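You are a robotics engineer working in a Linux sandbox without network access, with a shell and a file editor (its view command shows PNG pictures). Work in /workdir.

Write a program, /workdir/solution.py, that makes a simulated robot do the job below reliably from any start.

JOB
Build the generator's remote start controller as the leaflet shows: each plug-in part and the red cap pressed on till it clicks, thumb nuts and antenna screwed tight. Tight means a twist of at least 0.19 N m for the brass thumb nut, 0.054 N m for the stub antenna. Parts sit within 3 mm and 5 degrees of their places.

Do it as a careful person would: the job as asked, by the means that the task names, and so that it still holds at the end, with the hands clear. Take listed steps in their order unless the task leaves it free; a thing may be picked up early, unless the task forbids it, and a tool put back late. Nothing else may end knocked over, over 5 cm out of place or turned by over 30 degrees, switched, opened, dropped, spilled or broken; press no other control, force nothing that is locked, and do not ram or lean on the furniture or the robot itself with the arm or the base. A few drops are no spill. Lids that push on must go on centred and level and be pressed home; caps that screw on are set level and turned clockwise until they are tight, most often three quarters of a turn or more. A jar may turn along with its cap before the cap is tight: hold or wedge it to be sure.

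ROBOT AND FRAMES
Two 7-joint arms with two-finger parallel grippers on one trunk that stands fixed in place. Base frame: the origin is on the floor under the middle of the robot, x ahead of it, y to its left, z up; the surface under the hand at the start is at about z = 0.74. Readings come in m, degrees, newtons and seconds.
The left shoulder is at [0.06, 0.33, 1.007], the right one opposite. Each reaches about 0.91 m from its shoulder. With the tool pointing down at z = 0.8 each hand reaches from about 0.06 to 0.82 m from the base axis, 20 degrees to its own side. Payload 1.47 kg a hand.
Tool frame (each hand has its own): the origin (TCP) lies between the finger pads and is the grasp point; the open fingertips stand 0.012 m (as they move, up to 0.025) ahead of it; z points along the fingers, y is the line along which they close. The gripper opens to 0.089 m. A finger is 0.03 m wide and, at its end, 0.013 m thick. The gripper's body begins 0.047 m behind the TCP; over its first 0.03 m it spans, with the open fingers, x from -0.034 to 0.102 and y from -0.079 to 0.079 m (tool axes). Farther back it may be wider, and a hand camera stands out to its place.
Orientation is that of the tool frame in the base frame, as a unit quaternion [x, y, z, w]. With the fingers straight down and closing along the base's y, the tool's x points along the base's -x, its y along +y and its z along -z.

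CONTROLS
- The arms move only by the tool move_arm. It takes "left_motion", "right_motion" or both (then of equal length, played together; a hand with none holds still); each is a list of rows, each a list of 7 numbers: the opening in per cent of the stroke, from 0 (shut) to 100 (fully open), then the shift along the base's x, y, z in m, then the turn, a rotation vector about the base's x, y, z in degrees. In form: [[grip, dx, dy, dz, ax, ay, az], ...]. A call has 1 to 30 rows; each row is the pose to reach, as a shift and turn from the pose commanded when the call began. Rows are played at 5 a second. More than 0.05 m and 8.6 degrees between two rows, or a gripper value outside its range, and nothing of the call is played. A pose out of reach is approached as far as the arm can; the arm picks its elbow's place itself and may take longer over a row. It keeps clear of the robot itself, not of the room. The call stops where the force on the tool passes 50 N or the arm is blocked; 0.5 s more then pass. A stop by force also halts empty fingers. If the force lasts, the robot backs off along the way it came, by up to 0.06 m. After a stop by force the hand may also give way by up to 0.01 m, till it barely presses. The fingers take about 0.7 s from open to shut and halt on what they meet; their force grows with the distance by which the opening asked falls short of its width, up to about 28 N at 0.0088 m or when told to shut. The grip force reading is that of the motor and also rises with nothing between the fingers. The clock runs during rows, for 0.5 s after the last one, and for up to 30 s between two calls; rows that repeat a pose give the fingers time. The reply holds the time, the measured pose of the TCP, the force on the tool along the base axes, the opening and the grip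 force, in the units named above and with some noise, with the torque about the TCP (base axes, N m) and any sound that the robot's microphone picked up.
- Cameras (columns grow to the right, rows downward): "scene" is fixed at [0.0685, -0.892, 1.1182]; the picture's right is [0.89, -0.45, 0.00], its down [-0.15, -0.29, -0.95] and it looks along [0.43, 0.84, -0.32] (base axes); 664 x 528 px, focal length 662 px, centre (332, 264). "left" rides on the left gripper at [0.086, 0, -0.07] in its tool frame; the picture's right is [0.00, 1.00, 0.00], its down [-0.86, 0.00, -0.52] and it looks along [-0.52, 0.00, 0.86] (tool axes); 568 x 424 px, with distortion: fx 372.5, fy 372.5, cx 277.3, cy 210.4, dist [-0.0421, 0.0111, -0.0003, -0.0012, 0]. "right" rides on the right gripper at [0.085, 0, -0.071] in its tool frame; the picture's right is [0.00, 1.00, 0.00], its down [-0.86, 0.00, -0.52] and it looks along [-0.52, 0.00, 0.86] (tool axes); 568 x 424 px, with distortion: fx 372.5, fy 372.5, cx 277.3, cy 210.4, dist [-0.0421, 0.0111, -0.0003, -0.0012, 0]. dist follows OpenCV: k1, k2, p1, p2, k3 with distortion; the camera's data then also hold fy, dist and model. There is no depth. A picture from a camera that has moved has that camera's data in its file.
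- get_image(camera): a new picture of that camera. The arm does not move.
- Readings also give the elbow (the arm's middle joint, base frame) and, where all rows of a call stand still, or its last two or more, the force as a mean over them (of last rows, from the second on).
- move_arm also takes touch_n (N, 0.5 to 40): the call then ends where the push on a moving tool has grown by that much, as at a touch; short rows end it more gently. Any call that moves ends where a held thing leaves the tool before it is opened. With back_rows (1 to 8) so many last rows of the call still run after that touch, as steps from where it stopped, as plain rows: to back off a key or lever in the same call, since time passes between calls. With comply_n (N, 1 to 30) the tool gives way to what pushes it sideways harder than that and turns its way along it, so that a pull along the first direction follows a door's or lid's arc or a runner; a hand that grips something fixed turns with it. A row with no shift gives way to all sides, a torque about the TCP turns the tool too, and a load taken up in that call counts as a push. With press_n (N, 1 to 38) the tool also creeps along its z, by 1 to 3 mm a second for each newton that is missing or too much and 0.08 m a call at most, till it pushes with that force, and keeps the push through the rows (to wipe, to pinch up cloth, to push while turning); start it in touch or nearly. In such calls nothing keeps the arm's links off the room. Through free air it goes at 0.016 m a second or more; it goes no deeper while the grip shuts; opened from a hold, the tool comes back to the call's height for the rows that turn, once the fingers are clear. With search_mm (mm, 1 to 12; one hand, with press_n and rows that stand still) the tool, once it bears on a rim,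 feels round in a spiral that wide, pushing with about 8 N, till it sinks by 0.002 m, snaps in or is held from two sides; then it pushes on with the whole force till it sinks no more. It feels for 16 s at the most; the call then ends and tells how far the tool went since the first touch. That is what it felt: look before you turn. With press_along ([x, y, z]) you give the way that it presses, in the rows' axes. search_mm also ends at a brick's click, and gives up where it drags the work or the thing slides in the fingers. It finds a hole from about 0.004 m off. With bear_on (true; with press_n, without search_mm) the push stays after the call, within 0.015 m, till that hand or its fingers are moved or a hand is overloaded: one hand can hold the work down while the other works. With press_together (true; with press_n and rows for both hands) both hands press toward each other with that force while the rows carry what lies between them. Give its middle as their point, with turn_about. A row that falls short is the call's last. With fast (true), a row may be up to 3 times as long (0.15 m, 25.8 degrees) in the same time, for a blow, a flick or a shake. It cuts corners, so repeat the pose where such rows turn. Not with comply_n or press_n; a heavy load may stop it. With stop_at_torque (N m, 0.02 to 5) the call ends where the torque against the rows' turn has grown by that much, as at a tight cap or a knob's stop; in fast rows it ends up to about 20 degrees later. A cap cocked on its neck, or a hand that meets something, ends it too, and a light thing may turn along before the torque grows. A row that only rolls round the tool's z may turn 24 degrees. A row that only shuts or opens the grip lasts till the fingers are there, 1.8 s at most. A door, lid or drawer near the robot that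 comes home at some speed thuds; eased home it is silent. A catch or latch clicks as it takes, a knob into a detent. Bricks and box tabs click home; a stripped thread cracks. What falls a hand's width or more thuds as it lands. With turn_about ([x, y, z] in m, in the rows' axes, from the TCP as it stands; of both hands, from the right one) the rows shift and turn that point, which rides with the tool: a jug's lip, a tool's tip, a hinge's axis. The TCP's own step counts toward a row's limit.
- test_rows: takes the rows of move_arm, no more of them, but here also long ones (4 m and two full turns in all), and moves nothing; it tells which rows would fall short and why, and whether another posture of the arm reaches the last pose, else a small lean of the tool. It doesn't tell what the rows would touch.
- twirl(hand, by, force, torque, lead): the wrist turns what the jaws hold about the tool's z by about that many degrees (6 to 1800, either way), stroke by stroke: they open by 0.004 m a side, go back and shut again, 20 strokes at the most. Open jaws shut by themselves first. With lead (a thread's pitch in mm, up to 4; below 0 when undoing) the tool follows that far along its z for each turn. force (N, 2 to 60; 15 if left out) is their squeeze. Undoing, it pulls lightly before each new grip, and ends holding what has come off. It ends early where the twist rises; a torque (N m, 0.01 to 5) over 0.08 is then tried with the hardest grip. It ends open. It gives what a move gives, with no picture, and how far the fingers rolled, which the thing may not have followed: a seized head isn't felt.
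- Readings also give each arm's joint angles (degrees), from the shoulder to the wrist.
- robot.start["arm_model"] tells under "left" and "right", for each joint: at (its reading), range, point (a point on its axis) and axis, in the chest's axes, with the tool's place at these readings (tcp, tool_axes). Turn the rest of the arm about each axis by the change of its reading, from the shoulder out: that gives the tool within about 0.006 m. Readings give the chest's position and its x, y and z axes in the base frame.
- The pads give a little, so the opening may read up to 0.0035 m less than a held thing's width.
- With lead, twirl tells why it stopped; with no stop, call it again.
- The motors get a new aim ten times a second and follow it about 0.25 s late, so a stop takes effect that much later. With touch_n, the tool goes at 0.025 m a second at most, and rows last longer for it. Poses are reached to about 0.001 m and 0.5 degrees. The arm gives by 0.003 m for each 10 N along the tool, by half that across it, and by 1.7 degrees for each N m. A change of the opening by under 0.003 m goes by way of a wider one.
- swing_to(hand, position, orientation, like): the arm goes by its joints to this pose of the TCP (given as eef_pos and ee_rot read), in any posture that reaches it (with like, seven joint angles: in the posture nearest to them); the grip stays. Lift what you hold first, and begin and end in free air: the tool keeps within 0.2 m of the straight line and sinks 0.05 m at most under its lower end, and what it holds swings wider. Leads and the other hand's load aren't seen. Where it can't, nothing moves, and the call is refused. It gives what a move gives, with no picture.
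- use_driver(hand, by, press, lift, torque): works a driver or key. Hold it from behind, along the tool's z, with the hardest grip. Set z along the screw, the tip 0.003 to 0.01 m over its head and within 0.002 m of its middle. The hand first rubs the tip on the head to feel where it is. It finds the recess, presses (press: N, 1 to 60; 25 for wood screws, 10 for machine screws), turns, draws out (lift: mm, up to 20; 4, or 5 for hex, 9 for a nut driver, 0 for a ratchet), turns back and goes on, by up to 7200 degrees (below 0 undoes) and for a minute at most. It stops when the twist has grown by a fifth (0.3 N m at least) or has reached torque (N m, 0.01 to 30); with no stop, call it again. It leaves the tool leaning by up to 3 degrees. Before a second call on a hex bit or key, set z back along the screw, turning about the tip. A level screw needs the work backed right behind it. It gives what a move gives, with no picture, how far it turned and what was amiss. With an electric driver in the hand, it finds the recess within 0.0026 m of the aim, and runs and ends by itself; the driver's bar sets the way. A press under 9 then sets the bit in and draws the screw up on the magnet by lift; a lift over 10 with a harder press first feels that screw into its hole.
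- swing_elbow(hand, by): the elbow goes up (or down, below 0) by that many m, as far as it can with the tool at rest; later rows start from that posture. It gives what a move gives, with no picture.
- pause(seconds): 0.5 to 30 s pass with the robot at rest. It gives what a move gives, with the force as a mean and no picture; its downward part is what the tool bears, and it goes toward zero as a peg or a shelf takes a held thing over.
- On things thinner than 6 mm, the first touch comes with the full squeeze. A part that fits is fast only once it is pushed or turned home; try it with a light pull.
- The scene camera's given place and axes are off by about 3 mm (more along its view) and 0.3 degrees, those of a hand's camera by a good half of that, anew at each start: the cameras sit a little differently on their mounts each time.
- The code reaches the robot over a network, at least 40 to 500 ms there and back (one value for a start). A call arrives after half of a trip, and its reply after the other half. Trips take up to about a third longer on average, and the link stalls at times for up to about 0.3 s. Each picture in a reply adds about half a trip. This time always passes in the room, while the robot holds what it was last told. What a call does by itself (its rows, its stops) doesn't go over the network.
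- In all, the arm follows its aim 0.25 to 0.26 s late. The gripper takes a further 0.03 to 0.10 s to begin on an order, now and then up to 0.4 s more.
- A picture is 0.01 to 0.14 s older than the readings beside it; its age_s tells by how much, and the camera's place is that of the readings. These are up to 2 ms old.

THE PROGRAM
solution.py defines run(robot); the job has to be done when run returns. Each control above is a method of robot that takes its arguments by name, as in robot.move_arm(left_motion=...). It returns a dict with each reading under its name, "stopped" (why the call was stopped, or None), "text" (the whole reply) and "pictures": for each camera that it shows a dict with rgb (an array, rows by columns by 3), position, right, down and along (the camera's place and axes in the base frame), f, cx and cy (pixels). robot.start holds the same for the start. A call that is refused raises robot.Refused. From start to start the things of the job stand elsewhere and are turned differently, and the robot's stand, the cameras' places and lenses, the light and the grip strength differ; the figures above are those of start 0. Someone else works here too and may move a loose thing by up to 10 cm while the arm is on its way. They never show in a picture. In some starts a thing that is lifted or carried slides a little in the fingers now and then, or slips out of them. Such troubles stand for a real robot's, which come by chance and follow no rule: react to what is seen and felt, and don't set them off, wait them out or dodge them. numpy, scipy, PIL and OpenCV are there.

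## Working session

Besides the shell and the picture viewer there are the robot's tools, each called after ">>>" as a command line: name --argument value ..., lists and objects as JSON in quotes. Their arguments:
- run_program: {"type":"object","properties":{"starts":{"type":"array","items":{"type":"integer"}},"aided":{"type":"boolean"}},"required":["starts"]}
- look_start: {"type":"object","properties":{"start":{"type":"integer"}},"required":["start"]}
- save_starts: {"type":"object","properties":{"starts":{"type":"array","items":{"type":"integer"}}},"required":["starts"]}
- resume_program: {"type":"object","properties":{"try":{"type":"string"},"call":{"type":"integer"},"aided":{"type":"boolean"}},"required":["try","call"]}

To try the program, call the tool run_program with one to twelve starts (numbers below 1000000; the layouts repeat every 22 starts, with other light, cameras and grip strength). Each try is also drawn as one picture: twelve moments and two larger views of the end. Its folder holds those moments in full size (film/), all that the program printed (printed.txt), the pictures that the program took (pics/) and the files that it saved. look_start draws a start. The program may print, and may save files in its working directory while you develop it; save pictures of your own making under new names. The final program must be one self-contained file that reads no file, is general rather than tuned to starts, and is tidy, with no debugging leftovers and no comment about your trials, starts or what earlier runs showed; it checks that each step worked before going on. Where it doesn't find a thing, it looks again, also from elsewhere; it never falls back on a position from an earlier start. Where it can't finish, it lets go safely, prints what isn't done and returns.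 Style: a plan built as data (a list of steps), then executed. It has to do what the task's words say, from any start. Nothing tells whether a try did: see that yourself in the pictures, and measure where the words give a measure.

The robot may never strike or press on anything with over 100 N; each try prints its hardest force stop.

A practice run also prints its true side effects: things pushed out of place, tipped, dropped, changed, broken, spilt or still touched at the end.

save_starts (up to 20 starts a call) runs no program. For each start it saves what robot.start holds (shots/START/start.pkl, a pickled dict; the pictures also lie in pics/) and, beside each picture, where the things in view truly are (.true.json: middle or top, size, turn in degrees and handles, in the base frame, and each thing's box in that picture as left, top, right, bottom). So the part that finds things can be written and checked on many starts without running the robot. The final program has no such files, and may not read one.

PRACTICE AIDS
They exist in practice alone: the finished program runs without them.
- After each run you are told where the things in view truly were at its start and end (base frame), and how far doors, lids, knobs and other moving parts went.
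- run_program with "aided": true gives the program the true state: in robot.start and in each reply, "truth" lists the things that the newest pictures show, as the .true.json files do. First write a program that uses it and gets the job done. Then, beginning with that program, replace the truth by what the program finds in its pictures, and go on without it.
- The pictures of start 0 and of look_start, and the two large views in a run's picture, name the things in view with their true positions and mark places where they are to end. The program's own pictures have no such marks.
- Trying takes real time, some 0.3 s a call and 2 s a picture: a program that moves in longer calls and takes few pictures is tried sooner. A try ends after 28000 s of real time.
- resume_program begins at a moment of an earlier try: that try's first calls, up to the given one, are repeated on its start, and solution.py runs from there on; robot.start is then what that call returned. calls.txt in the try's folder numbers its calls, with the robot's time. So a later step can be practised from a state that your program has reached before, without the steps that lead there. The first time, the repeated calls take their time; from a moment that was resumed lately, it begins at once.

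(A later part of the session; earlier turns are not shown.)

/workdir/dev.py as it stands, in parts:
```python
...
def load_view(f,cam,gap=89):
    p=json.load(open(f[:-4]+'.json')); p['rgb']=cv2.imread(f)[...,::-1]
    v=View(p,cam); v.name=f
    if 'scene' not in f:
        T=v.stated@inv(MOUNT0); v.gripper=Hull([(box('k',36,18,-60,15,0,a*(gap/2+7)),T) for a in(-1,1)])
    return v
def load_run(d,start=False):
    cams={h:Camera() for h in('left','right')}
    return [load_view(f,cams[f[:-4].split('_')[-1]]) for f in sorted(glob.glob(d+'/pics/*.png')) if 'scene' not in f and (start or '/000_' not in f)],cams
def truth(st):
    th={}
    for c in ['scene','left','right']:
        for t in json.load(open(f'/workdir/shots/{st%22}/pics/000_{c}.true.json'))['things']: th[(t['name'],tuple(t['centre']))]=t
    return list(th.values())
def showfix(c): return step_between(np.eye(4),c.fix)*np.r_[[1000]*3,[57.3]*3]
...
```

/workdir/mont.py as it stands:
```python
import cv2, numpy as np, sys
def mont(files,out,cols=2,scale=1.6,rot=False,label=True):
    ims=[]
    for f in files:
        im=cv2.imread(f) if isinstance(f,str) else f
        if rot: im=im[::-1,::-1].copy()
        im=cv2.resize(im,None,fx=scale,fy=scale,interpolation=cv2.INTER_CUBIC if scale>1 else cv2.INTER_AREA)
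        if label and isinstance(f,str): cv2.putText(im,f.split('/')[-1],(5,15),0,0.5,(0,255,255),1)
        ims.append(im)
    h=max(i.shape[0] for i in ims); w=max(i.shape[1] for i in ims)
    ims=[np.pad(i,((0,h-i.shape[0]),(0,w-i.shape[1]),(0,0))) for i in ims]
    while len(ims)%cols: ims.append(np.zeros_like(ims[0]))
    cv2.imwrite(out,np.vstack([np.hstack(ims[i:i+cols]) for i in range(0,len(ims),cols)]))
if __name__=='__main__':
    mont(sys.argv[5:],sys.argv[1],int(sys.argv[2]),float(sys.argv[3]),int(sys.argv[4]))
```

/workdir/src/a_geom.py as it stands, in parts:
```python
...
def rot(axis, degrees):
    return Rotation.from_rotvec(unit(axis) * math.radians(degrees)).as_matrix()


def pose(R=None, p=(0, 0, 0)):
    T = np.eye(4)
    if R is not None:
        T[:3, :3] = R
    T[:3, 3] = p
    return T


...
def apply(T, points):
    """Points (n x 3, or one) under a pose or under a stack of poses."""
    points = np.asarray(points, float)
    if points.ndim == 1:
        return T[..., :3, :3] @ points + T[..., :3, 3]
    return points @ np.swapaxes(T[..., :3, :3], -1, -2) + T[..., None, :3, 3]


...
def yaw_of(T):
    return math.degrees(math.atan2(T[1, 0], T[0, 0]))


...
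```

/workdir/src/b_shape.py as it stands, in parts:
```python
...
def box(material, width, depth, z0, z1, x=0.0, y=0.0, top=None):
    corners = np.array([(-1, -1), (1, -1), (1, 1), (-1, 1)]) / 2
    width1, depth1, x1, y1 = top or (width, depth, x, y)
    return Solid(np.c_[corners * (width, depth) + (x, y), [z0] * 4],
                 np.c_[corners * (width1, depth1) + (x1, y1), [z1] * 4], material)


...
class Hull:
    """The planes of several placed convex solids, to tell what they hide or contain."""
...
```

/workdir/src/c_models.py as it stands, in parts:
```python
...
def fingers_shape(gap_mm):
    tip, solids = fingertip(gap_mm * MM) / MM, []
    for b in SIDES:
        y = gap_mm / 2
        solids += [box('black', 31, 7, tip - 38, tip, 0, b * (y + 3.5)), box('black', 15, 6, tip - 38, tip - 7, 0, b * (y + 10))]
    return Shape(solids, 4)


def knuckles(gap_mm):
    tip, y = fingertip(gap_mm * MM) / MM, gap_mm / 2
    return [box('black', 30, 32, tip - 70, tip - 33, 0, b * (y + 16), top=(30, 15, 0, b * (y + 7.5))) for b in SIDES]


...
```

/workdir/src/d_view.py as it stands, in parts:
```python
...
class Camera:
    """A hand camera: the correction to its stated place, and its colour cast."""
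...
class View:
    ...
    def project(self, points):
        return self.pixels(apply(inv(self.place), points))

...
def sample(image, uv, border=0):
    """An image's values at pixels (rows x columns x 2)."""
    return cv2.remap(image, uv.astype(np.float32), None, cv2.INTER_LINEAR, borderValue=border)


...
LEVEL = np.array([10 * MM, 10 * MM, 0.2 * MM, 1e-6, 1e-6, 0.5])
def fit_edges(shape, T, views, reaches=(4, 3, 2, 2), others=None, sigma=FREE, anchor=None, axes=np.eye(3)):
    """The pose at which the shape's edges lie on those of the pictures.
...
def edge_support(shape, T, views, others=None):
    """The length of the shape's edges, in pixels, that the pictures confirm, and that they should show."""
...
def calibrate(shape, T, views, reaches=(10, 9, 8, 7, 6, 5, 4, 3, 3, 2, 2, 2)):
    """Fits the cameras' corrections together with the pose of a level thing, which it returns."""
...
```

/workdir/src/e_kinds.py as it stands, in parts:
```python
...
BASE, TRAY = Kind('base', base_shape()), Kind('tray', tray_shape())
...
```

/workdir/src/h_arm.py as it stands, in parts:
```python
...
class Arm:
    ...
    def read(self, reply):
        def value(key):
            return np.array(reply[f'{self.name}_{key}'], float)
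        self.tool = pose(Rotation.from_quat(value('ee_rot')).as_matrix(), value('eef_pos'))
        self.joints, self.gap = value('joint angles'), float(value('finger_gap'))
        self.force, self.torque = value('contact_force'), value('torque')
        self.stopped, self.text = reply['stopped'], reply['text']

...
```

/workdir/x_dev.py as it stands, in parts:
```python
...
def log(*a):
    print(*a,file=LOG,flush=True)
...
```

>>> run_program --starts '[11,12,13,14,15,16,18,19,20,21]' --aided true

```text
start 11: the program ran to its end; ended at 104 s after 69 calls; force stops 0; side effects: none; picture: runs/010_start11/film.png
truly, at the start (base frame, m): circuit board middle [0.49, 0.305, 0.755], turned -83.0 degrees; clear cover middle [0.764, -0.003, 0.785], turned -93.0 degrees; cube relay middle [0.636, -0.247, 0.773], turned -180.0 degrees; cube relay middle [0.756, -0.244, 0.76], turned 70.0 degrees; cube relay middle [0.737, -0.304, 0.76], turned -46.0 degrees; cube relay middle [0.48, -0.128, 0.772], turned -102.0 degrees; yellow blade fuse middle [0.424, -0.205, 0.744], turned 108.0 degrees; green blade fuse middle [0.563, -0.186, 0.749], turned 91.0 degrees; red blade fuse middle [0.771, -0.423, 0.744], turned -176.0 degrees; blue blade fuse middle [0.457, -0.468, 0.744], turned -89.0 degrees; green terminal block middle [0.432, -0.485, 0.753], turned -128.0 degrees; orange terminal block middle [0.577, -0.149, 0.765], turned 23.0 degrees; blue wireless module middle [0.429, -0.046, 0.755], turned 2.0 degrees; red timer module middle [0.597, -0.45, 0.754], turned 95.0 degrees; stub antenna middle [0.723, 0.383, 0.8], turned -77.0 degrees; red mushroom cap middle [0.767, 0.24, 0.77], turned -115.0 degrees
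truly, at the end (base frame, m): circuit board middle [0.49, 0.305, 0.755], turned -83.0 degrees; clear cover middle [0.764, -0.003, 0.785], turned -93.0 degrees; cube relay middle [0.636, -0.247, 0.773], turned -180.0 degrees; cube relay middle [0.756, -0.244, 0.76], turned 70.0 degrees; cube relay middle [0.737, -0.304, 0.76], turned -46.0 degrees; cube relay middle [0.48, -0.128, 0.772], turned -102.0 degrees; yellow blade fuse middle [0.424, -0.205, 0.744], turned 108.0 degrees; green blade fuse middle [0.563, -0.186, 0.749], turned 91.0 degrees; red blade fuse middle [0.771, -0.423, 0.744], turned -176.0 degrees; blue blade fuse middle [0.457, -0.468, 0.744], turned -89.0 degrees; green terminal block middle [0.432, -0.485, 0.753], turned -128.0 degrees; orange terminal block middle [0.577, -0.149, 0.765], turned 23.0 degrees; blue wireless module middle [0.429, -0.046, 0.755], turned 2.0 degrees; red timer module middle [0.597, -0.45, 0.754], turned 95.0 degrees; stub antenna middle [0.723, 0.383, 0.8], turned -77.0 degrees; red mushroom cap middle [0.767, 0.24, 0.77], turned -115.0 degrees

start 12: the program ran to its end; ended at 114 s after 69 calls; force stops 0; side effects: none; picture: runs/010_start12/film.png
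truly, at the start (base frame, m): circuit board middle [0.419, 0.301, 0.755], turned 109.0 degrees; clear cover middle [0.682, -0.081, 0.785], turned -90.0 degrees; cube relay middle [0.497, -0.298, 0.76], turned -179.0 degrees; cube relay middle [0.585, -0.427, 0.76], turned -5.0 degrees; cube relay middle [0.388, -0.23, 0.772], turned -2.0 degrees; cube relay middle [0.542, -0.602, 0.751], turned 167.0 degrees; yellow blade fuse middle [0.732, -0.426, 0.744], turned -126.0 degrees; green blade fuse middle [0.301, -0.407, 0.744], turned -10.0 degrees; red blade fuse middle [0.704, -0.318, 0.744], turned -73.0 degrees; blue blade fuse middle [0.329, -0.25, 0.75], turned 0.0 degrees; green terminal block middle [0.321, -0.047, 0.753], turned 23.0 degrees; orange terminal block middle [0.651, -0.38, 0.753], turned -102.0 degrees; blue wireless module middle [0.516, -0.557, 0.75], turned 90.0 degrees; red timer module middle [0.429, -0.564, 0.75], turned 177.0 degrees; stub antenna middle [0.625, 0.275, 0.8], turned -90.0 degrees; red mushroom cap middle [0.516, -0.173, 0.77], turned -157.0 degrees
truly, at the end (base frame, m): circuit board middle [0.419, 0.301, 0.755], turned 109.0 degrees; clear cover middle [0.682, -0.081, 0.785], turned -90.0 degrees; cube relay middle [0.497, -0.298, 0.76], turned -179.0 degrees; cube relay middle [0.585, -0.427, 0.76], turned -5.0 degrees; cube relay middle [0.388, -0.23, 0.772], turned -2.0 degrees; cube relay middle [0.542, -0.602, 0.751], turned 167.0 degrees; yellow blade fuse middle [0.732, -0.426, 0.744], turned -126.0 degrees; green blade fuse middle [0.301, -0.407, 0.744], turned -10.0 degrees; red blade fuse middle [0.704, -0.318, 0.744], turned -73.0 degrees; blue blade fuse middle [0.329, -0.25, 0.75], turned 0.0 degrees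; green terminal block middle [0.321, -0.047, 0.753], turned 23.0 degrees; orange terminal block middle [0.651, -0.38, 0.753], turned -102.0 degrees; blue wireless module middle [0.516, -0.557, 0.75], turned 90.0 degrees; red timer module middle [0.429, -0.564, 0.75], turned 177.0 degrees; stub antenna middle [0.625, 0.275, 0.8], turned -90.0 degrees; red mushroom cap middle [0.516, -0.173, 0.77], turned -157.0 degrees

start 13: the program ran to its end; ended at 115 s after 69 calls; force stops 0; side effects: none; picture: runs/010_start13/film.png
truly, at the start (base frame, m): circuit board middle [0.454, 0.235, 0.755], turned -80.0 degrees; clear cover middle [0.73, -0.098, 0.785], turned -87.0 degrees; cube relay middle [0.668, -0.464, 0.76], turned 29.0 degrees; cube relay middle [0.498, -0.581, 0.76], turned -32.0 degrees; cube relay middle [0.444, -0.238, 0.772], turned 15.0 degrees; cube relay middle [0.749, -0.314, 0.76], turned 121.0 degrees; yellow blade fuse middle [0.517, -0.287, 0.749], turned 89.0 degrees; green blade fuse middle [0.793, -0.35, 0.744], turned -88.0 degrees; red blade fuse middle [0.561, -0.576, 0.744], turned -2.0 degrees; blue blade fuse middle [0.377, -0.448, 0.744], turned 84.0 degrees; green terminal block middle [0.397, -0.565, 0.753], turned 155.0 degrees; orange terminal block middle [0.712, -0.401, 0.753], turned -38.0 degrees; blue wireless module middle [0.659, -0.566, 0.75], turned -170.0 degrees; red timer module middle [0.384, -0.29, 0.75], turned -110.0 degrees; stub antenna middle [0.69, 0.294, 0.8], turned -93.0 degrees; red mushroom cap middle [0.594, 0.059, 0.764], turned -90.0 degrees
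truly, at the end (base frame, m): circuit board middle [0.454, 0.235, 0.755], turned -80.0 degrees; clear cover middle [0.73, -0.098, 0.785], turned -87.0 degrees; cube relay middle [0.668, -0.464, 0.76], turned 29.0 degrees; cube relay middle [0.498, -0.581, 0.76], turned -32.0 degrees; cube relay middle [0.444, -0.238, 0.772], turned 15.0 degrees; cube relay middle [0.749, -0.314, 0.76], turned 121.0 degrees; yellow blade fuse middle [0.517, -0.287, 0.749], turned 89.0 degrees; green blade fuse middle [0.793, -0.35, 0.744], turned -88.0 degrees; red blade fuse middle [0.561, -0.576, 0.744], turned -2.0 degrees; blue blade fuse middle [0.377, -0.448, 0.744], turned 84.0 degrees; green terminal block middle [0.397, -0.565, 0.753], turned 155.0 degrees; orange terminal block middle [0.712, -0.401, 0.753], turned -38.0 degrees; blue wireless module middle [0.659, -0.566, 0.75], turned -170.0 degrees; red timer module middle [0.384, -0.29, 0.75], turned -110.0 degrees; stub antenna middle [0.69, 0.294, 0.8], turned -93.0 degrees; red mushroom cap middle [0.594, 0.059, 0.764], turned -90.0 degrees

start 14: the program ran to its end; ended at 100 s after 69 calls; force stops 0; side effects: none; picture: runs/010_start14/film.png
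truly, at the start (base frame, m): circuit board middle [0.512, 0.32, 0.755], turned -93.0 degrees; clear cover middle [0.767, -0.06, 0.785], turned -87.0 degrees; cube relay middle [0.634, -0.551, 0.751], turned -100.0 degrees; cube relay middle [0.709, -0.302, 0.751], turned -77.0 degrees; cube relay middle [0.552, -0.552, 0.76], turned -103.0 degrees; cube relay middle [0.548, -0.246, 0.751], turned -85.0 degrees; yellow blade fuse middle [0.425, -0.221, 0.744], turned -82.0 degrees; green blade fuse middle [0.492, -0.55, 0.744], turned -152.0 degrees; red blade fuse middle [0.624, -0.242, 0.744], turned -12.0 degrees; blue blade fuse middle [0.428, -0.366, 0.744], turned 97.0 degrees; green terminal block middle [0.805, -0.265, 0.753], turned -111.0 degrees; orange terminal block middle [0.687, -0.262, 0.753], turned 154.0 degrees; blue wireless module middle [0.765, -0.322, 0.75], turned 106.0 degrees; red timer module middle [0.725, -0.376, 0.75], turned -52.0 degrees; stub antenna middle [0.764, 0.339, 0.8], turned -97.0 degrees; red mushroom cap middle [0.519, -0.007, 0.77], turned -113.0 degrees
truly, at the end (base frame, m): circuit board middle [0.512, 0.32, 0.755], turned -93.0 degrees; clear cover middle [0.767, -0.06, 0.785], turned -87.0 degrees; cube relay middle [0.634, -0.551, 0.751], turned -100.0 degrees; cube relay middle [0.709, -0.302, 0.751], turned -77.0 degrees; cube relay middle [0.552, -0.552, 0.76], turned -103.0 degrees; cube relay middle [0.548, -0.246, 0.751], turned -85.0 degrees; yellow blade fuse middle [0.425, -0.221, 0.744], turned -82.0 degrees; green blade fuse middle [0.492, -0.55, 0.744], turned -152.0 degrees; red blade fuse middle [0.624, -0.242, 0.744], turned -12.0 degrees; blue blade fuse middle [0.428, -0.366, 0.744],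 turned 97.0 degrees; green terminal block middle [0.805, -0.265, 0.753], turned -111.0 degrees; orange terminal block middle [0.687, -0.262, 0.753], turned 154.0 degrees; blue wireless module middle [0.765, -0.322, 0.75], turned 106.0 degrees; red timer module middle [0.725, -0.376, 0.75], turned -52.0 degrees; stub antenna middle [0.764, 0.339, 0.8], turned -97.0 degrees; red mushroom cap middle [0.519, -0.007, 0.77], turned -113.0 degrees

start 15: the program ran to its end; ended at 120 s after 69 calls; force stops 0; side effects: none; picture: runs/010_start15/film.png
truly, at the start (base frame, m): circuit board middle [0.521, 0.291, 0.755], turned -79.0 degrees; clear cover middle [0.772, -0.085, 0.785], turned -91.0 degrees; cube relay middle [0.688, -0.465, 0.76], turned -138.0 degrees; cube relay middle [0.593, -0.513, 0.76], turned 156.0 degrees; cube relay middle [0.717, -0.29, 0.751], turned -61.0 degrees; cube relay middle [0.426, -0.338, 0.76], turned 101.0 degrees; yellow blade fuse middle [0.781, -0.387, 0.744], turned -97.0 degrees; green blade fuse middle [0.77, -0.301, 0.744], turned -111.0 degrees; red blade fuse middle [0.7, -0.404, 0.744], turned 48.0 degrees; blue blade fuse middle [0.421, -0.152, 0.744], turned 48.0 degrees; green terminal block middle [0.529, -0.244, 0.753], turned 49.0 degrees; orange terminal block middle [0.657, -0.547, 0.753], turned 5.0 degrees; blue wireless module middle [0.428, -0.226, 0.75], turned -60.0 degrees; red timer module middle [0.46, -0.507, 0.75], turned 68.0 degrees; stub antenna middle [0.786, 0.302, 0.8], turned -72.0 degrees; red mushroom cap middle [0.777, 0.386, 0.752], turned -28.0 degrees
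truly, at the end (base frame, m): circuit board middle [0.521, 0.291, 0.755], turned -79.0 degrees; clear cover middle [0.772, -0.085, 0.785], turned -91.0 degrees; cube relay middle [0.688, -0.465, 0.76], turned -138.0 degrees; cube relay middle [0.593, -0.513, 0.76], turned 156.0 degrees; cube relay middle [0.717, -0.29, 0.751], turned -61.0 degrees; cube relay middle [0.426, -0.338, 0.76], turned 101.0 degrees; yellow blade fuse middle [0.781, -0.387, 0.744], turned -97.0 degrees; green blade fuse middle [0.77, -0.301, 0.744], turned -111.0 degrees; red blade fuse middle [0.7, -0.404, 0.744], turned 48.0 degrees; blue blade fuse middle [0.421, -0.152, 0.744], turned 48.0 degrees; green terminal block middle [0.529, -0.244, 0.753], turned 49.0 degrees; orange terminal block middle [0.657, -0.547, 0.753], turned 5.0 degrees; blue wireless module middle [0.428, -0.226, 0.75], turned -60.0 degrees; red timer module middle [0.46, -0.507, 0.75], turned 68.0 degrees; stub antenna middle [0.786, 0.302, 0.8], turned -72.0 degrees; red mushroom cap middle [0.777, 0.386, 0.752], turned -28.0 degrees

start 16: the program ran to its end; ended at 123 s after 69 calls; force stops 0; side effects: none; picture: runs/010_start16/film.png
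truly, at the start (base frame, m): circuit board middle [0.485, 0.441, 0.755], turned 95.0 degrees; clear cover middle [0.722, 0.039, 0.785], turned -93.0 degrees; cube relay middle [0.369, -0.294, 0.76], turned 33.0 degrees; cube relay middle [0.399, -0.439, 0.751], turned 156.0 degrees; cube relay middle [0.645, -0.181, 0.76], turned 118.0 degrees; cube relay middle [0.735, -0.224, 0.76], turned -154.0 degrees; yellow blade fuse middle [0.64, -0.347, 0.744], turned -63.0 degrees; green blade fuse middle [0.372, 0.018, 0.744], turned -41.0 degrees; red blade fuse middle [0.384, -0.226, 0.744], turned 0.0 degrees; blue blade fuse middle [0.762, -0.296, 0.744], turned -135.0 degrees; green terminal block middle [0.491, -0.146, 0.747], turned -173.0 degrees; orange terminal block middle [0.505, -0.448, 0.753], turned -40.0 degrees; blue wireless module middle [0.703, -0.326, 0.75], turned 170.0 degrees; red timer module middle [0.399, -0.152, 0.751], turned -167.0 degrees; stub antenna middle [0.694, 0.465, 0.8], turned -68.0 degrees; red mushroom cap middle [0.646, 0.499, 0.77], turned 132.0 degrees
truly, at the end (base frame, m): circuit board middle [0.485, 0.441, 0.755], turned 95.0 degrees; clear cover middle [0.722, 0.039, 0.785], turned -93.0 degrees; cube relay middle [0.369, -0.294, 0.76], turned 33.0 degrees; cube relay middle [0.399, -0.439, 0.751], turned 156.0 degrees; cube relay middle [0.645, -0.181, 0.76], turned 118.0 degrees; cube relay middle [0.735, -0.224, 0.76], turned -154.0 degrees; yellow blade fuse middle [0.64, -0.347, 0.744], turned -63.0 degrees; red blade fuse middle [0.384, -0.226, 0.744], turned 0.0 degrees; blue blade fuse middle [0.762, -0.296, 0.744], turned -135.0 degrees; green terminal block middle [0.491, -0.146, 0.747], turned -173.0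 degrees; orange terminal block middle [0.505, -0.448, 0.753], turned -40.0 degrees; blue wireless module middle [0.703, -0.326, 0.75], turned 170.0 degrees; red timer module middle [0.399, -0.152, 0.751], turned -167.0 degrees; stub antenna middle [0.694, 0.465, 0.8], turned -68.0 degrees; red mushroom cap middle [0.646, 0.499, 0.77], turned 132.0 degrees; brass thumb nut middle [0.733, 0.324, 0.765], turned -38.0 degrees

start 18: the program ran to its end; ended at 107 s after 69 calls; force stops 0; side effects: none; picture: runs/010_start18/film.png
truly, at the start (base frame, m): circuit board middle [0.511, 0.297, 0.755], turned -92.0 degrees; clear cover middle [0.773, -0.048, 0.785], turned -93.0 degrees; cube relay middle [0.674, -0.537, 0.76], turned -167.0 degrees; cube relay middle [0.627, -0.193, 0.772], turned -49.0 degrees; cube relay middle [0.707, -0.39, 0.76], turned 131.0 degrees; cube relay middle [0.56, -0.245, 0.758], turned 90.0 degrees; yellow blade fuse middle [0.766, -0.268, 0.744], turned 97.0 degrees; green blade fuse middle [0.58, -0.555, 0.744], turned 22.0 degrees; red blade fuse middle [0.833, -0.408, 0.744], turned 165.0 degrees; blue blade fuse middle [0.836, -0.318, 0.744], turned -155.0 degrees; green terminal block middle [0.673, -0.248, 0.753], turned -84.0 degrees; orange terminal block middle [0.515, -0.198, 0.765], turned 5.0 degrees; blue wireless module middle [0.737, -0.304, 0.75], turned 169.0 degrees; red timer module middle [0.52, -0.534, 0.75], turned 146.0 degrees; stub antenna middle [0.703, 0.366, 0.8], turned -91.0 degrees; red mushroom cap middle [0.478, -0.007, 0.77], turned -44.0 degrees
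truly, at the end (base frame, m): circuit board middle [0.511, 0.297, 0.755], turned -92.0 degrees; clear cover middle [0.773, -0.048, 0.785], turned -93.0 degrees; cube relay middle [0.674, -0.537, 0.76], turned -167.0 degrees; cube relay middle [0.627, -0.193, 0.772], turned -49.0 degrees; cube relay middle [0.707, -0.39, 0.76], turned 131.0 degrees; cube relay middle [0.56, -0.245, 0.758], turned 90.0 degrees; yellow blade fuse middle [0.766, -0.268, 0.744], turned 97.0 degrees; green blade fuse middle [0.58, -0.555, 0.744], turned 22.0 degrees; red blade fuse middle [0.833, -0.408, 0.744], turned 165.0 degrees; blue blade fuse middle [0.836, -0.318, 0.744], turned -155.0 degrees; green terminal block middle [0.673, -0.248, 0.753], turned -84.0 degrees; orange terminal block middle [0.515, -0.198, 0.765], turned 5.0 degrees; blue wireless module middle [0.737, -0.304, 0.75], turned 169.0 degrees; red timer module middle [0.52, -0.534, 0.75], turned 146.0 degrees; stub antenna middle [0.703, 0.366, 0.8], turned -91.0 degrees; red mushroom cap middle [0.478, -0.007, 0.77], turned -44.0 degrees

start 19: the program ran to its end; ended at 108 s after 69 calls; force stops 0; side effects: none; picture: runs/010_start19/film.png
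truly, at the start (base frame, m): circuit board middle [0.511, 0.363, 0.755], turned -77.0 degrees; clear cover middle [0.773, -0.003, 0.785], turned -90.0 degrees; cube relay middle [0.53, -0.192, 0.758], turned -180.0 degrees; cube relay middle [0.773, -0.201, 0.76], turned -157.0 degrees; cube relay middle [0.703, -0.288, 0.76], turned -102.0 degrees; cube relay middle [0.683, -0.479, 0.76], turned -28.0 degrees; yellow blade fuse middle [0.715, -0.187, 0.744], turned -51.0 degrees; green blade fuse middle [0.418, -0.13, 0.744], turned -81.0 degrees; red blade fuse middle [0.436, -0.209, 0.744], turned 158.0 degrees; blue blade fuse middle [0.407, 0.034, 0.744], turned -10.0 degrees; green terminal block middle [0.567, -0.47, 0.747], turned -26.0 degrees; orange terminal block middle [0.562, -0.502, 0.753], turned -177.0 degrees; blue wireless module middle [0.474, -0.154, 0.762], turned -28.0 degrees; red timer module middle [0.427, -0.454, 0.75], turned -57.0 degrees; stub antenna middle [0.715, 0.391, 0.8], turned -81.0 degrees; red mushroom cap middle [0.816, 0.405, 0.752], turned 24.0 degrees
truly, at the end (base frame, m): circuit board middle [0.511, 0.363, 0.755], turned -77.0 degrees; clear cover middle [0.773, -0.003, 0.785], turned -90.0 degrees; cube relay middle [0.53, -0.192, 0.758], turned -180.0 degrees; cube relay middle [0.773, -0.201, 0.76], turned -157.0 degrees; cube relay middle [0.703, -0.288, 0.76], turned -102.0 degrees; cube relay middle [0.683, -0.479, 0.76], turned -28.0 degrees; yellow blade fuse middle [0.715, -0.187, 0.744], turned -51.0 degrees; green blade fuse middle [0.418, -0.13, 0.744], turned -81.0 degrees; red blade fuse middle [0.436, -0.209, 0.744], turned 158.0 degrees; blue blade fuse middle [0.407, 0.034, 0.744], turned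 -10.0 degrees; green terminal block middle [0.567, -0.47, 0.747], turned -26.0 degrees; orange terminal block middle [0.562, -0.502, 0.753], turned -177.0 degrees; blue wireless module middle [0.474, -0.154, 0.762], turned -28.0 degrees; red timer module middle [0.427, -0.454, 0.75], turned -57.0 degrees; stub antenna middle [0.715, 0.391, 0.8], turned -81.0 degrees; red mushroom cap middle [0.816, 0.405, 0.752], turned 24.0 degrees

start 20: the program ran to its end; ended at 110 s after 69 calls; force stops 0; side effects: none; picture: runs/010_start20/film.png
truly, at the start (base frame, m): circuit board middle [0.512, 0.356, 0.755], turned -81.0 degrees; clear cover middle [0.772, 0.004, 0.785], turned -91.0 degrees; cube relay middle [0.697, -0.198, 0.76], turned -157.0 degrees; cube relay middle [0.772, -0.247, 0.76], turned 25.0 degrees; cube relay middle [0.751, -0.351, 0.76], turned 147.0 degrees; cube relay middle [0.692, -0.432, 0.76], turned -13.0 degrees; yellow blade fuse middle [0.71, -0.276, 0.744], turned -130.0 degrees; green blade fuse middle [0.468, -0.194, 0.744], turned 175.0 degrees; red blade fuse middle [0.552, -0.494, 0.744], turned -77.0 degrees; blue blade fuse middle [0.628, -0.196, 0.744], turned 104.0 degrees; green terminal block middle [0.578, -0.143, 0.765], turned -113.0 degrees; orange terminal block middle [0.562, -0.199, 0.753], turned -75.0 degrees; blue wireless module middle [0.483, -0.13, 0.762], turned 158.0 degrees; red timer module middle [0.695, -0.381, 0.75], turned 81.0 degrees; stub antenna middle [0.707, 0.383, 0.8], turned -86.0 degrees; red mushroom cap middle [0.789, 0.256, 0.752], turned -110.0 degrees
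truly, at the end (base frame, m): circuit board middle [0.512, 0.356, 0.755], turned -81.0 degrees; clear cover middle [0.772, 0.004, 0.785], turned -91.0 degrees; cube relay middle [0.697, -0.198, 0.76], turned -157.0 degrees; cube relay middle [0.772, -0.247, 0.76], turned 25.0 degrees; cube relay middle [0.751, -0.351, 0.76], turned 147.0 degrees; cube relay middle [0.692, -0.432, 0.76], turned -13.0 degrees; yellow blade fuse middle [0.71, -0.276, 0.744], turned -130.0 degrees; green blade fuse middle [0.468, -0.194, 0.744], turned 175.0 degrees; red blade fuse middle [0.552, -0.494, 0.744], turned -77.0 degrees; blue blade fuse middle [0.628, -0.196, 0.744], turned 104.0 degrees; green terminal block middle [0.578, -0.143, 0.765], turned -113.0 degrees; orange terminal block middle [0.562, -0.199, 0.753], turned -75.0 degrees; blue wireless module middle [0.483, -0.13, 0.762], turned 158.0 degrees; red timer module middle [0.695, -0.381, 0.75], turned 81.0 degrees; stub antenna middle [0.707, 0.383, 0.8], turned -86.0 degrees; red mushroom cap middle [0.789, 0.256, 0.752], turned -110.0 degrees

start 21: the program ran to its end; ended at 113 s after 69 calls; force stops 0; side effects: none; picture: runs/010_start21/film.png
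truly, at the start (base frame, m): circuit board middle [0.432, 0.337, 0.755], turned 97.0 degrees; clear cover middle [0.687, 0.001, 0.785], turned -90.0 degrees; cube relay middle [0.563, -0.472, 0.76], turned 94.0 degrees; cube relay middle [0.644, -0.246, 0.76], turned 172.0 degrees; cube relay middle [0.322, -0.33, 0.751], turned 88.0 degrees; cube relay middle [0.426, -0.49, 0.76], turned 59.0 degrees; yellow blade fuse middle [0.35, -0.43, 0.744], turned 21.0 degrees; green blade fuse middle [0.553, -0.149, 0.75], turned 180.0 degrees; red blade fuse middle [0.746, -0.22, 0.744], turned 162.0 degrees; blue blade fuse middle [0.343, -0.266, 0.744], turned 139.0 degrees; green terminal block middle [0.594, -0.01, 0.753], turned -87.0 degrees; orange terminal block middle [0.643, -0.296, 0.753], turned 112.0 degrees; blue wireless module middle [0.357, -0.364, 0.757], turned -39.0 degrees; red timer module middle [0.487, -0.127, 0.762], turned -120.0 degrees; stub antenna middle [0.716, 0.36, 0.8], turned -114.0 degrees; red mushroom cap middle [0.499, 0.006, 0.77], turned 154.0 degrees
truly, at the end (base frame, m): circuit board middle [0.432, 0.337, 0.755], turned 97.0 degrees; clear cover middle [0.687, 0.001, 0.785], turned -90.0 degrees; cube relay middle [0.563, -0.472, 0.76], turned 94.0 degrees; cube relay middle [0.644, -0.246, 0.76], turned 172.0 degrees; cube relay middle [0.322, -0.33, 0.751], turned 88.0 degrees; cube relay middle [0.426, -0.49, 0.76], turned 59.0 degrees; yellow blade fuse middle [0.35, -0.43, 0.744], turned 21.0 degrees; green blade fuse middle [0.553, -0.149, 0.75], turned 180.0 degrees; red blade fuse middle [0.746, -0.22, 0.744], turned 162.0 degrees; blue blade fuse middle [0.343, -0.266, 0.744], turned 139.0 degrees; green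 terminal block middle [0.594, -0.01, 0.753], turned -87.0 degrees; orange terminal block middle [0.643, -0.296, 0.753], turned 112.0 degrees; blue wireless module middle [0.357, -0.364, 0.757], turned -39.0 degrees; red timer module middle [0.487, -0.127, 0.762], turned -120.0 degrees; stub antenna middle [0.716, 0.36, 0.8], turned -114.0 degrees; red mushroom cap middle [0.499, 0.006, 0.77], turned 154.0 degrees
```

```bash
cd /workdir; for d in runs/009_start* runs/010_start*; do echo $d $(tail -1 $d/log.txt) $(grep -c -E "TROUBLE|no view|REFUSED" $d/log.txt); done; grep -h -E "TROUBLE|no view|REFUSED" runs/009_start*/log.txt runs/010_start*/log.txt | sort | uniq -c; du -sh runs; df -h /workdir | tail -1
```

```text
runs/009_start0 cpu 5.564102887 real 160.43705534934998 0
runs/009_start1 cpu 6.143778765 real 151.25070643424988 0
runs/009_start10 cpu 5.398508734 real 148.86074805259705 0
runs/009_start17 cpu 4.863363613 real 142.23977065086365 2
runs/009_start2 cpu 5.751534522 real 156.72157835960388 0
runs/009_start3 cpu 5.150302677 real 148.7491912841797 0
runs/009_start4 cpu 5.840178407 real 147.60387778282166 0
runs/009_start5 cpu 5.493809643 real 147.1208531856537 0
runs/009_start6 cpu 5.474310927 real 153.88167524337769 0
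runs/009_start7 cpu 5.231905316 real 138.75957918167114 0
runs/009_start8 cpu 5.433830725 real 134.92406511306763 0
runs/009_start9 cpu 5.648204189 real 156.49191784858704 0
runs/010_start11 cpu 5.151461422 real 136.63118648529053 0
runs/010_start12 cpu 5.073758315 real 142.02748942375183 0
runs/010_start13 cpu 5.019286251 real 141.98398780822754 0
runs/010_start14 cpu 5.319441597 real 131.0903377532959 0
runs/010_start15 cpu 6.120884 real 142.73763871192932 0
runs/010_start16 cpu 6.656571299 real 138.36884713172913 0
runs/010_start18 cpu 6.455647652 real 129.51971411705017 0
runs/010_start19 cpu 5.432666706 real 136.86980724334717 0
runs/010_start20 cpu 4.920480746 real 139.35555958747864 0
runs/010_start21 cpu 5.56203052 real 145.87815618515015 0
      1 48 swing_to REFUSED it found no way there; nothing moved
      1 TROUBLE swing_to was refused: it found no way there; nothing moved
470M	runs
/dev/vda        252G  2.0G   80G   3% /
```

```bash
cd /workdir && cat > t2.py <<'E'
exec(open('dev.py').read())
def sdir(st): return glob.glob(f'/workdir/runs/009_start{st}')[0] if glob.glob(f'/workdir/runs/009_start{st}') else f'/workdir/runs/010_start{st}'
ims=[]
for st in range(22):
    fs=[f for f in sorted(glob.glob(sdir(st)+'/pics/*right.png')) if '/000_' not in f]
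    im=cv2.imread(fs[0])[::-1,::-1][70:370].copy(); cv2.putText(im,str(st),(5,290),0,1,(0,255,255),2); ims.append(im)
mont(ims,'v/a.png',4,0.72)
print([f.split('/')[-1] for f in sorted(glob.glob(sdir(3)+'/pics/*.png'))]); print(pickle.load(open(sdir(3)+'/data.pkl','rb'))['pics'])
E
python3 t2.py
```

```text
['000_left.png', '000_right.png', '000_scene.png', '005_right.png', '009_right.png', '012_right.png', '016_right.png', '019_right.png', '023_right.png', '026_right.png', '030_right.png', '033_right.png', '037_right.png', '041_right.png', '046_left.png', '050_left.png', '053_left.png', '057_left.png', '060_left.png', '064_left.png', '068_left.png', '071_left.png', '075_left.png', '079_left.png', '082_left.png']
[(4, 'right', 0.0886), (7, 'right', 0.0886), (10, 'right', 0.0886), (13, 'right', 0.0886), (16, 'right', 0.0886), (19, 'right', 0.0886), (22, 'right', 0.0886), (25, 'right', 0.0886), (28, 'right', 0.0886), (31, 'right', 0.0886), (34, 'right', 0.0886), (38, 'left', 0.0886), (41, 'left', 0.0886), (44, 'left', 0.0886), (47, 'left', 0.0886), (50, 'left', 0.0886), (53, 'left', 0.0886), (56, 'left', 0.0886), (59, 'left', 0.0886), (62, 'left', 0.0886), (65, 'left', 0.0886), (68, 'left', 0.0886)]
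```

View /workdir/v/a.png

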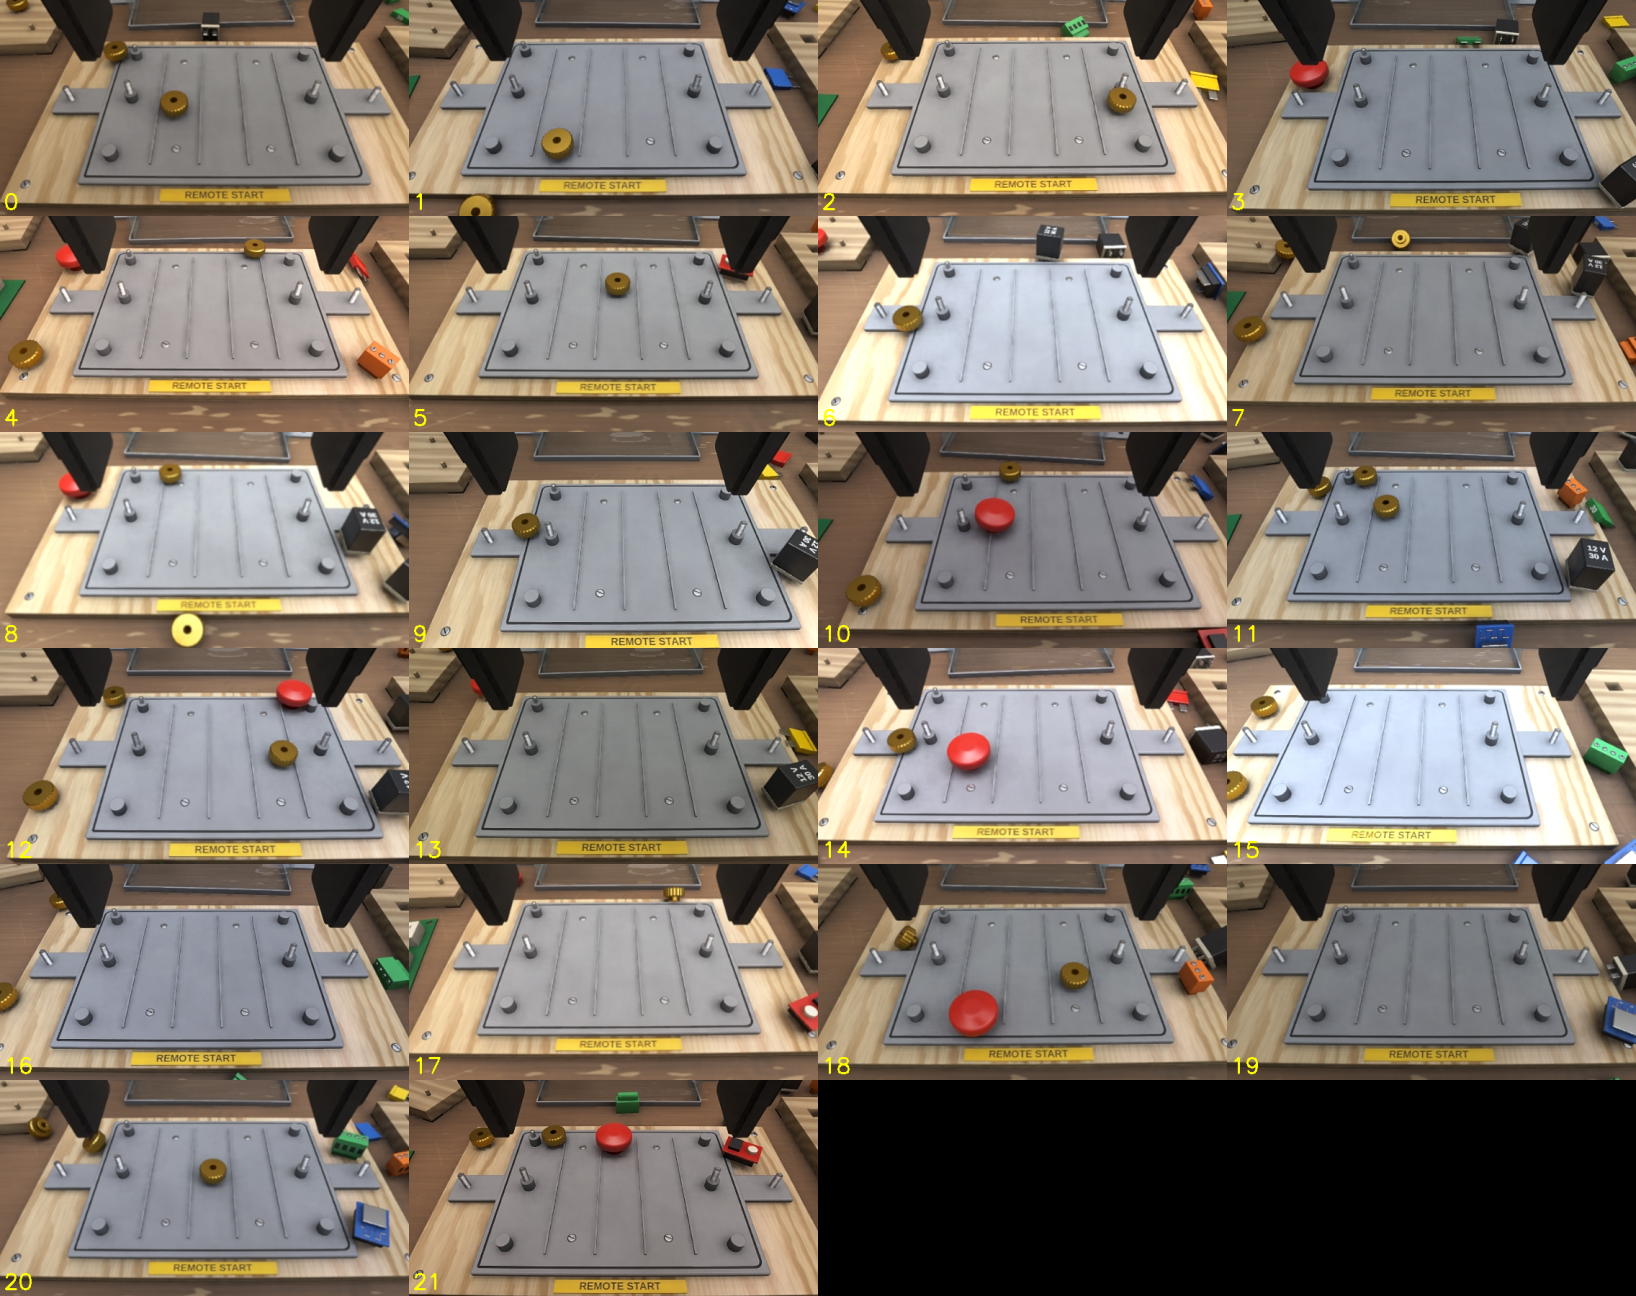

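```bash
cd /workdir && cat >> dev.py <<'E'
def sdir(st): return (glob.glob(f'/workdir/runs/009_start{st}')+glob.glob(f'/workdir/runs/010_start{st}'))[0]
def survey(st):
    d=sdir(st); cams={h:Camera() for h in('left','right')}
    V={h:[load_view(f,cams[h]) for f in sorted(glob.glob(d+f'/pics/*{h}.png'))] for h in cams}
    data=pickle.load(open(d+'/data.pkl','rb'))
    th={(t['name'],tuple(t['centre'])):t for n,ts in data['truths'] for t in ts}
    for t in truth(st): th[(t['name'],tuple(t['centre']))]=t
    return V,cams,list(th.values())
E
python3 - <<'E'
s=open('/workdir/dev.py').read()
s=s.replace("v.gripper=Hull([(box('k',36,18,-60,15,0,a*(gap/2+7)),T) for a in(-1,1)])","v.gripper=Hull([(s,T) for s in fingers_shape(round(gap)).solids+knuckles(gap)])")
open('/workdir/dev.py','w').write(s)
E
cat > t2.py <<'E'
exec(open('dev.py').read())
out={}
for st in range(22):
    V,cams,th=survey(st)
    c=[t for t in th if t['name']=='clear cover'][0]['centre']
    # bootstrap: coarse grid by edge support in the first views
    vs=V['right'][1:3]
    best=[]
    for dx in np.arange(-0.27,-0.2,0.012):
      for dy in np.arange(-0.036,0.037,0.012):
        for yaw in(-94,-90,-86):
            T=pose(rot(Z,yaw),(c[0]+dx,c[1]+dy,0.74))
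            sk=BASE.shape.skin; m=np.array(sk.materials); up=sk.areas[:,2]>0
            s=0
            for v in vs:
                col=sample(v.rgb,v.project(apply(T,sk.points))[None])[0].astype(float)+1
                q=np.log(col[:,2]/col[:,0])
                s+=q[up&(m=='grey')].mean()-q[up&(m=='wood')].mean()+0.3*np.log(col[up&(m=='wood')].sum(1)).mean()
            best.append((s,T))
    T=max(best,key=lambda b:b[0])[1]
    T=fit_edges(BASE.shape,T,V['right'][1:5],(20,16,12,10),sigma=LEVEL)
    r={}
    for h in V:
        Th=calibrate(BASE.shape,T,V[h][1:5]); f,t=edge_support(BASE.shape,Th,V[h][1:5])
        r[h]=(Th,cams[h].fix); print(st,h[0],(Th[:3,3]*1e3).round(1),round(yaw_of(Th),2),showfix(cams[h]).round(2),round(f/t,2),end=' | ')
    print(sum(t['name']=='brass thumb nut' for t in th))
    out[st]=r
pickle.dump(out,open('cal.pkl','wb'))
E
time python3 t2.py
```

```text
0 l [494.9  83.6 740.7] -89.95 [ 0.67  2.98 -1.09 -0.32 -0.05  0.01] 0.4 | 0 r [494.5  83.  741.3] -89.99 [ 0.52  0.87 -0.98 -0.15  0.04 -0.1 ] 0.38 | 0
1 l [495.4  50.7 740.4] -90.07 [ 1.61 -0.26  0.68 -0.09 -0.2   0.06] 0.63 | 1 r [495.   54.7 743.2] -90.06 [ 0.35  1.41 -3.63 -0.21  0.08  0.1 ] 0.51 | 0
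2 l [495.7 -22.  742.5] -89.95 [-0.54  1.17 -2.7  -0.02  0.02  0.14] 0.43 | 2 r [495.7 -22.6 741.1] -89.85 [-0.08  0.4  -2.96  0.03 -0.   -0.  ] 0.42 | 0
3 l [544.6  26.3 740.7] -90.12 [-0.03 -0.    1.42 -0.15  0.01 -0.  ] 0.38 | 3 r [544.8  26.7 741.7] -89.88 [-1.51  2.33 -0.21 -0.38  0.08 -0.02] 0.42 | 3
4 l [494.3  23.4 741.8] -90.05 [-0.44  1.45  0.46 -0.04 -0.12  0.04] 0.4 | 4 r [494.7  23.2 741.1] -89.99 [ 1.23 -0.6  -3.31  0.    0.18 -0.09] 0.41 | 1
5 l [495.7 132.4 742.1] -90.04 [-0.69  0.61  1.52 -0.19 -0.07 -0.  ] 0.43 | 5 r [495.3 133.7 740.2] -90.03 [ 0.25 -0.56  2.04 -0.14  0.07  0.07] 0.4 | 0
6 l [545.8 -71.7 739. ] -90.16 [-0.61 -1.91 -2.28  0.01  0.03  0.06] 0.44 | 6 r [545.2 -71.  741.3] -89.83 [-0.02  1.26 -1.78 -0.09 -0.   -0.05] 0.4 | 0
7 l [545.6  22.9 740.3] -89.89 [ 0.03 -1.63 -0.61  0.03 -0.05  0.03] 0.44 | 7 r [545.   22.2 741.5] -90.01 [-1.65 -1.05 -4.49 -0.2  -0.05 -0.12] 0.42 | 3
8 l [494.6   1.7 739.2] -89.95 [-1.72 -0.32  1.11 -0.07 -0.11 -0.07] 0.42 | 8 r [494.7   1.6 737.2] -89.77 [ 0.4  -0.91  3.75 -0.12  0.21 -0.07] 0.38 | 0
9 l [494.6 -48.2 741.8] -90.1 [-1.04 -0.25 -2.72 -0.08 -0.07  0.16] 0.43 | 9 r [494.8 -48.8 740.3] -89.9 [-0.96  2.43  0.49 -0.02  0.04 -0.12] 0.43 | 0
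10 l [488.1  51.6 739. ] -85.39 [-0.37  0.68  1.39  0.24  0.01 -0.  ] 0.14 | 10 r [487.8  51.5 737.5] -86.44 [ 0.09 -1.05  2.12  0.01 -0.14 -0.12] 0.17 | 0
11 l [545.   20.7 741.5] -90.19 [-0.79 -1.05 -4.34  0.11 -0.15  0.09] 0.43 | 11 r [544.8  20.6 740.8] -90.0 [-1.62 -0.98  0.29 -0.16 -0.22 -0.12] 0.44 | 0
12 l [445.8 -50.  742.1] -90.1 [ 0.69 -0.97 -1.36 -0.04  0.06  0.05] 0.4 | 12 r [445.  -50.2 740.1] -90.07 [ 0.06 -0.39 -1.7  -0.13  0.03 -0.2 ] 0.41 | 1
13 l [494.6 -61.3 740.8] -89.92 [ 0.82  1.11 -3.47  0.01 -0.09  0.02] 0.36 | 13 r [495.  -62.  741.3] -89.84 [ 0.6   1.31 -2.66  0.03  0.16 -0.03] 0.39 | 0
14 l [553.9 -26.8 743. ] -85.17 [-0.34 -0.04 -1.06 -0.22  0.09  0.08] 0.18 | 14 r [553.4 -26.7 741.5] -84.79 [ 0.21 -0.47 -1.28 -0.11 -0.1  -0.08] 0.15 | 0
15 l [545.8 -49.5 740.4] -90.1 [ 0.78 -0.04  0.03  0.02 -0.06  0.11] 0.71 | 15 r [545.5 -49.9 740.8] -89.87 [ 0.97 -2.33  2.98 -0.15  0.04 -0.19] 0.71 | 2
16 l [495.7  73.9 739. ] -90.65 [-0.01 -3.04  0.69 -0.49  0.27  0.15] 0.37 | 16 r [496.3  74.  743. ] -91.54 [ 1.59  2.   -1.34 -0.37 -0.09 -0.16] 0.22 | 2
17 l [345.1   6.8 741.2] -90.23 [ 1.34 -0.22  2.08 -0.19 -0.05  0.04] 0.46 | 17 r [345.3   9.4 740.6] -89.86 [ 0.06  1.04 -0.31  0.02  0.02  0.04] 0.43 | 0
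18 l [544.2 -25.5 739.7] -89.91 [-0.19 -1.3   2.58 -0.12 -0.05  0.06] 0.41 | 18 r [544.2 -25.4 740.9] -89.8 [-0.65 -1.31 -1.53 -0.21 -0.15 -0.05] 0.38 | 4
19 l [544.6  21.  740.7] -90.04 [-0.41 -0.25  0.19  0.04  0.05  0.12] 0.43 | 19 r [544.6  21.3 741.5] -90.05 [-1.27 -0.38 -0.57 -0.16 -0.01 -0.09] 0.41 | 2
20 l [545.1  42.5 742.1] -89.84 [ 0.73  1.21 -4.47 -0.08  0.03  0.17] 0.39 | 20 r [545.8  40.5 740.9] -89.88 [-0.46 -0.39 -0.1  -0.09 -0.01  0.02] 0.37 | 0
21 l [444.3  24.9 740.1] -89.93 [ 3.39 -0.69 -1.37 -0.07  0.12  0.05] 0.45 | 21 r [444.9  23.3 740. ] -90.05 [ 1.09 -1.36 -2.48  0.02  0.1  -0.02] 0.44 | 3
real	0m42.284s
user	0m41.538s
sys	0m0.540s
```

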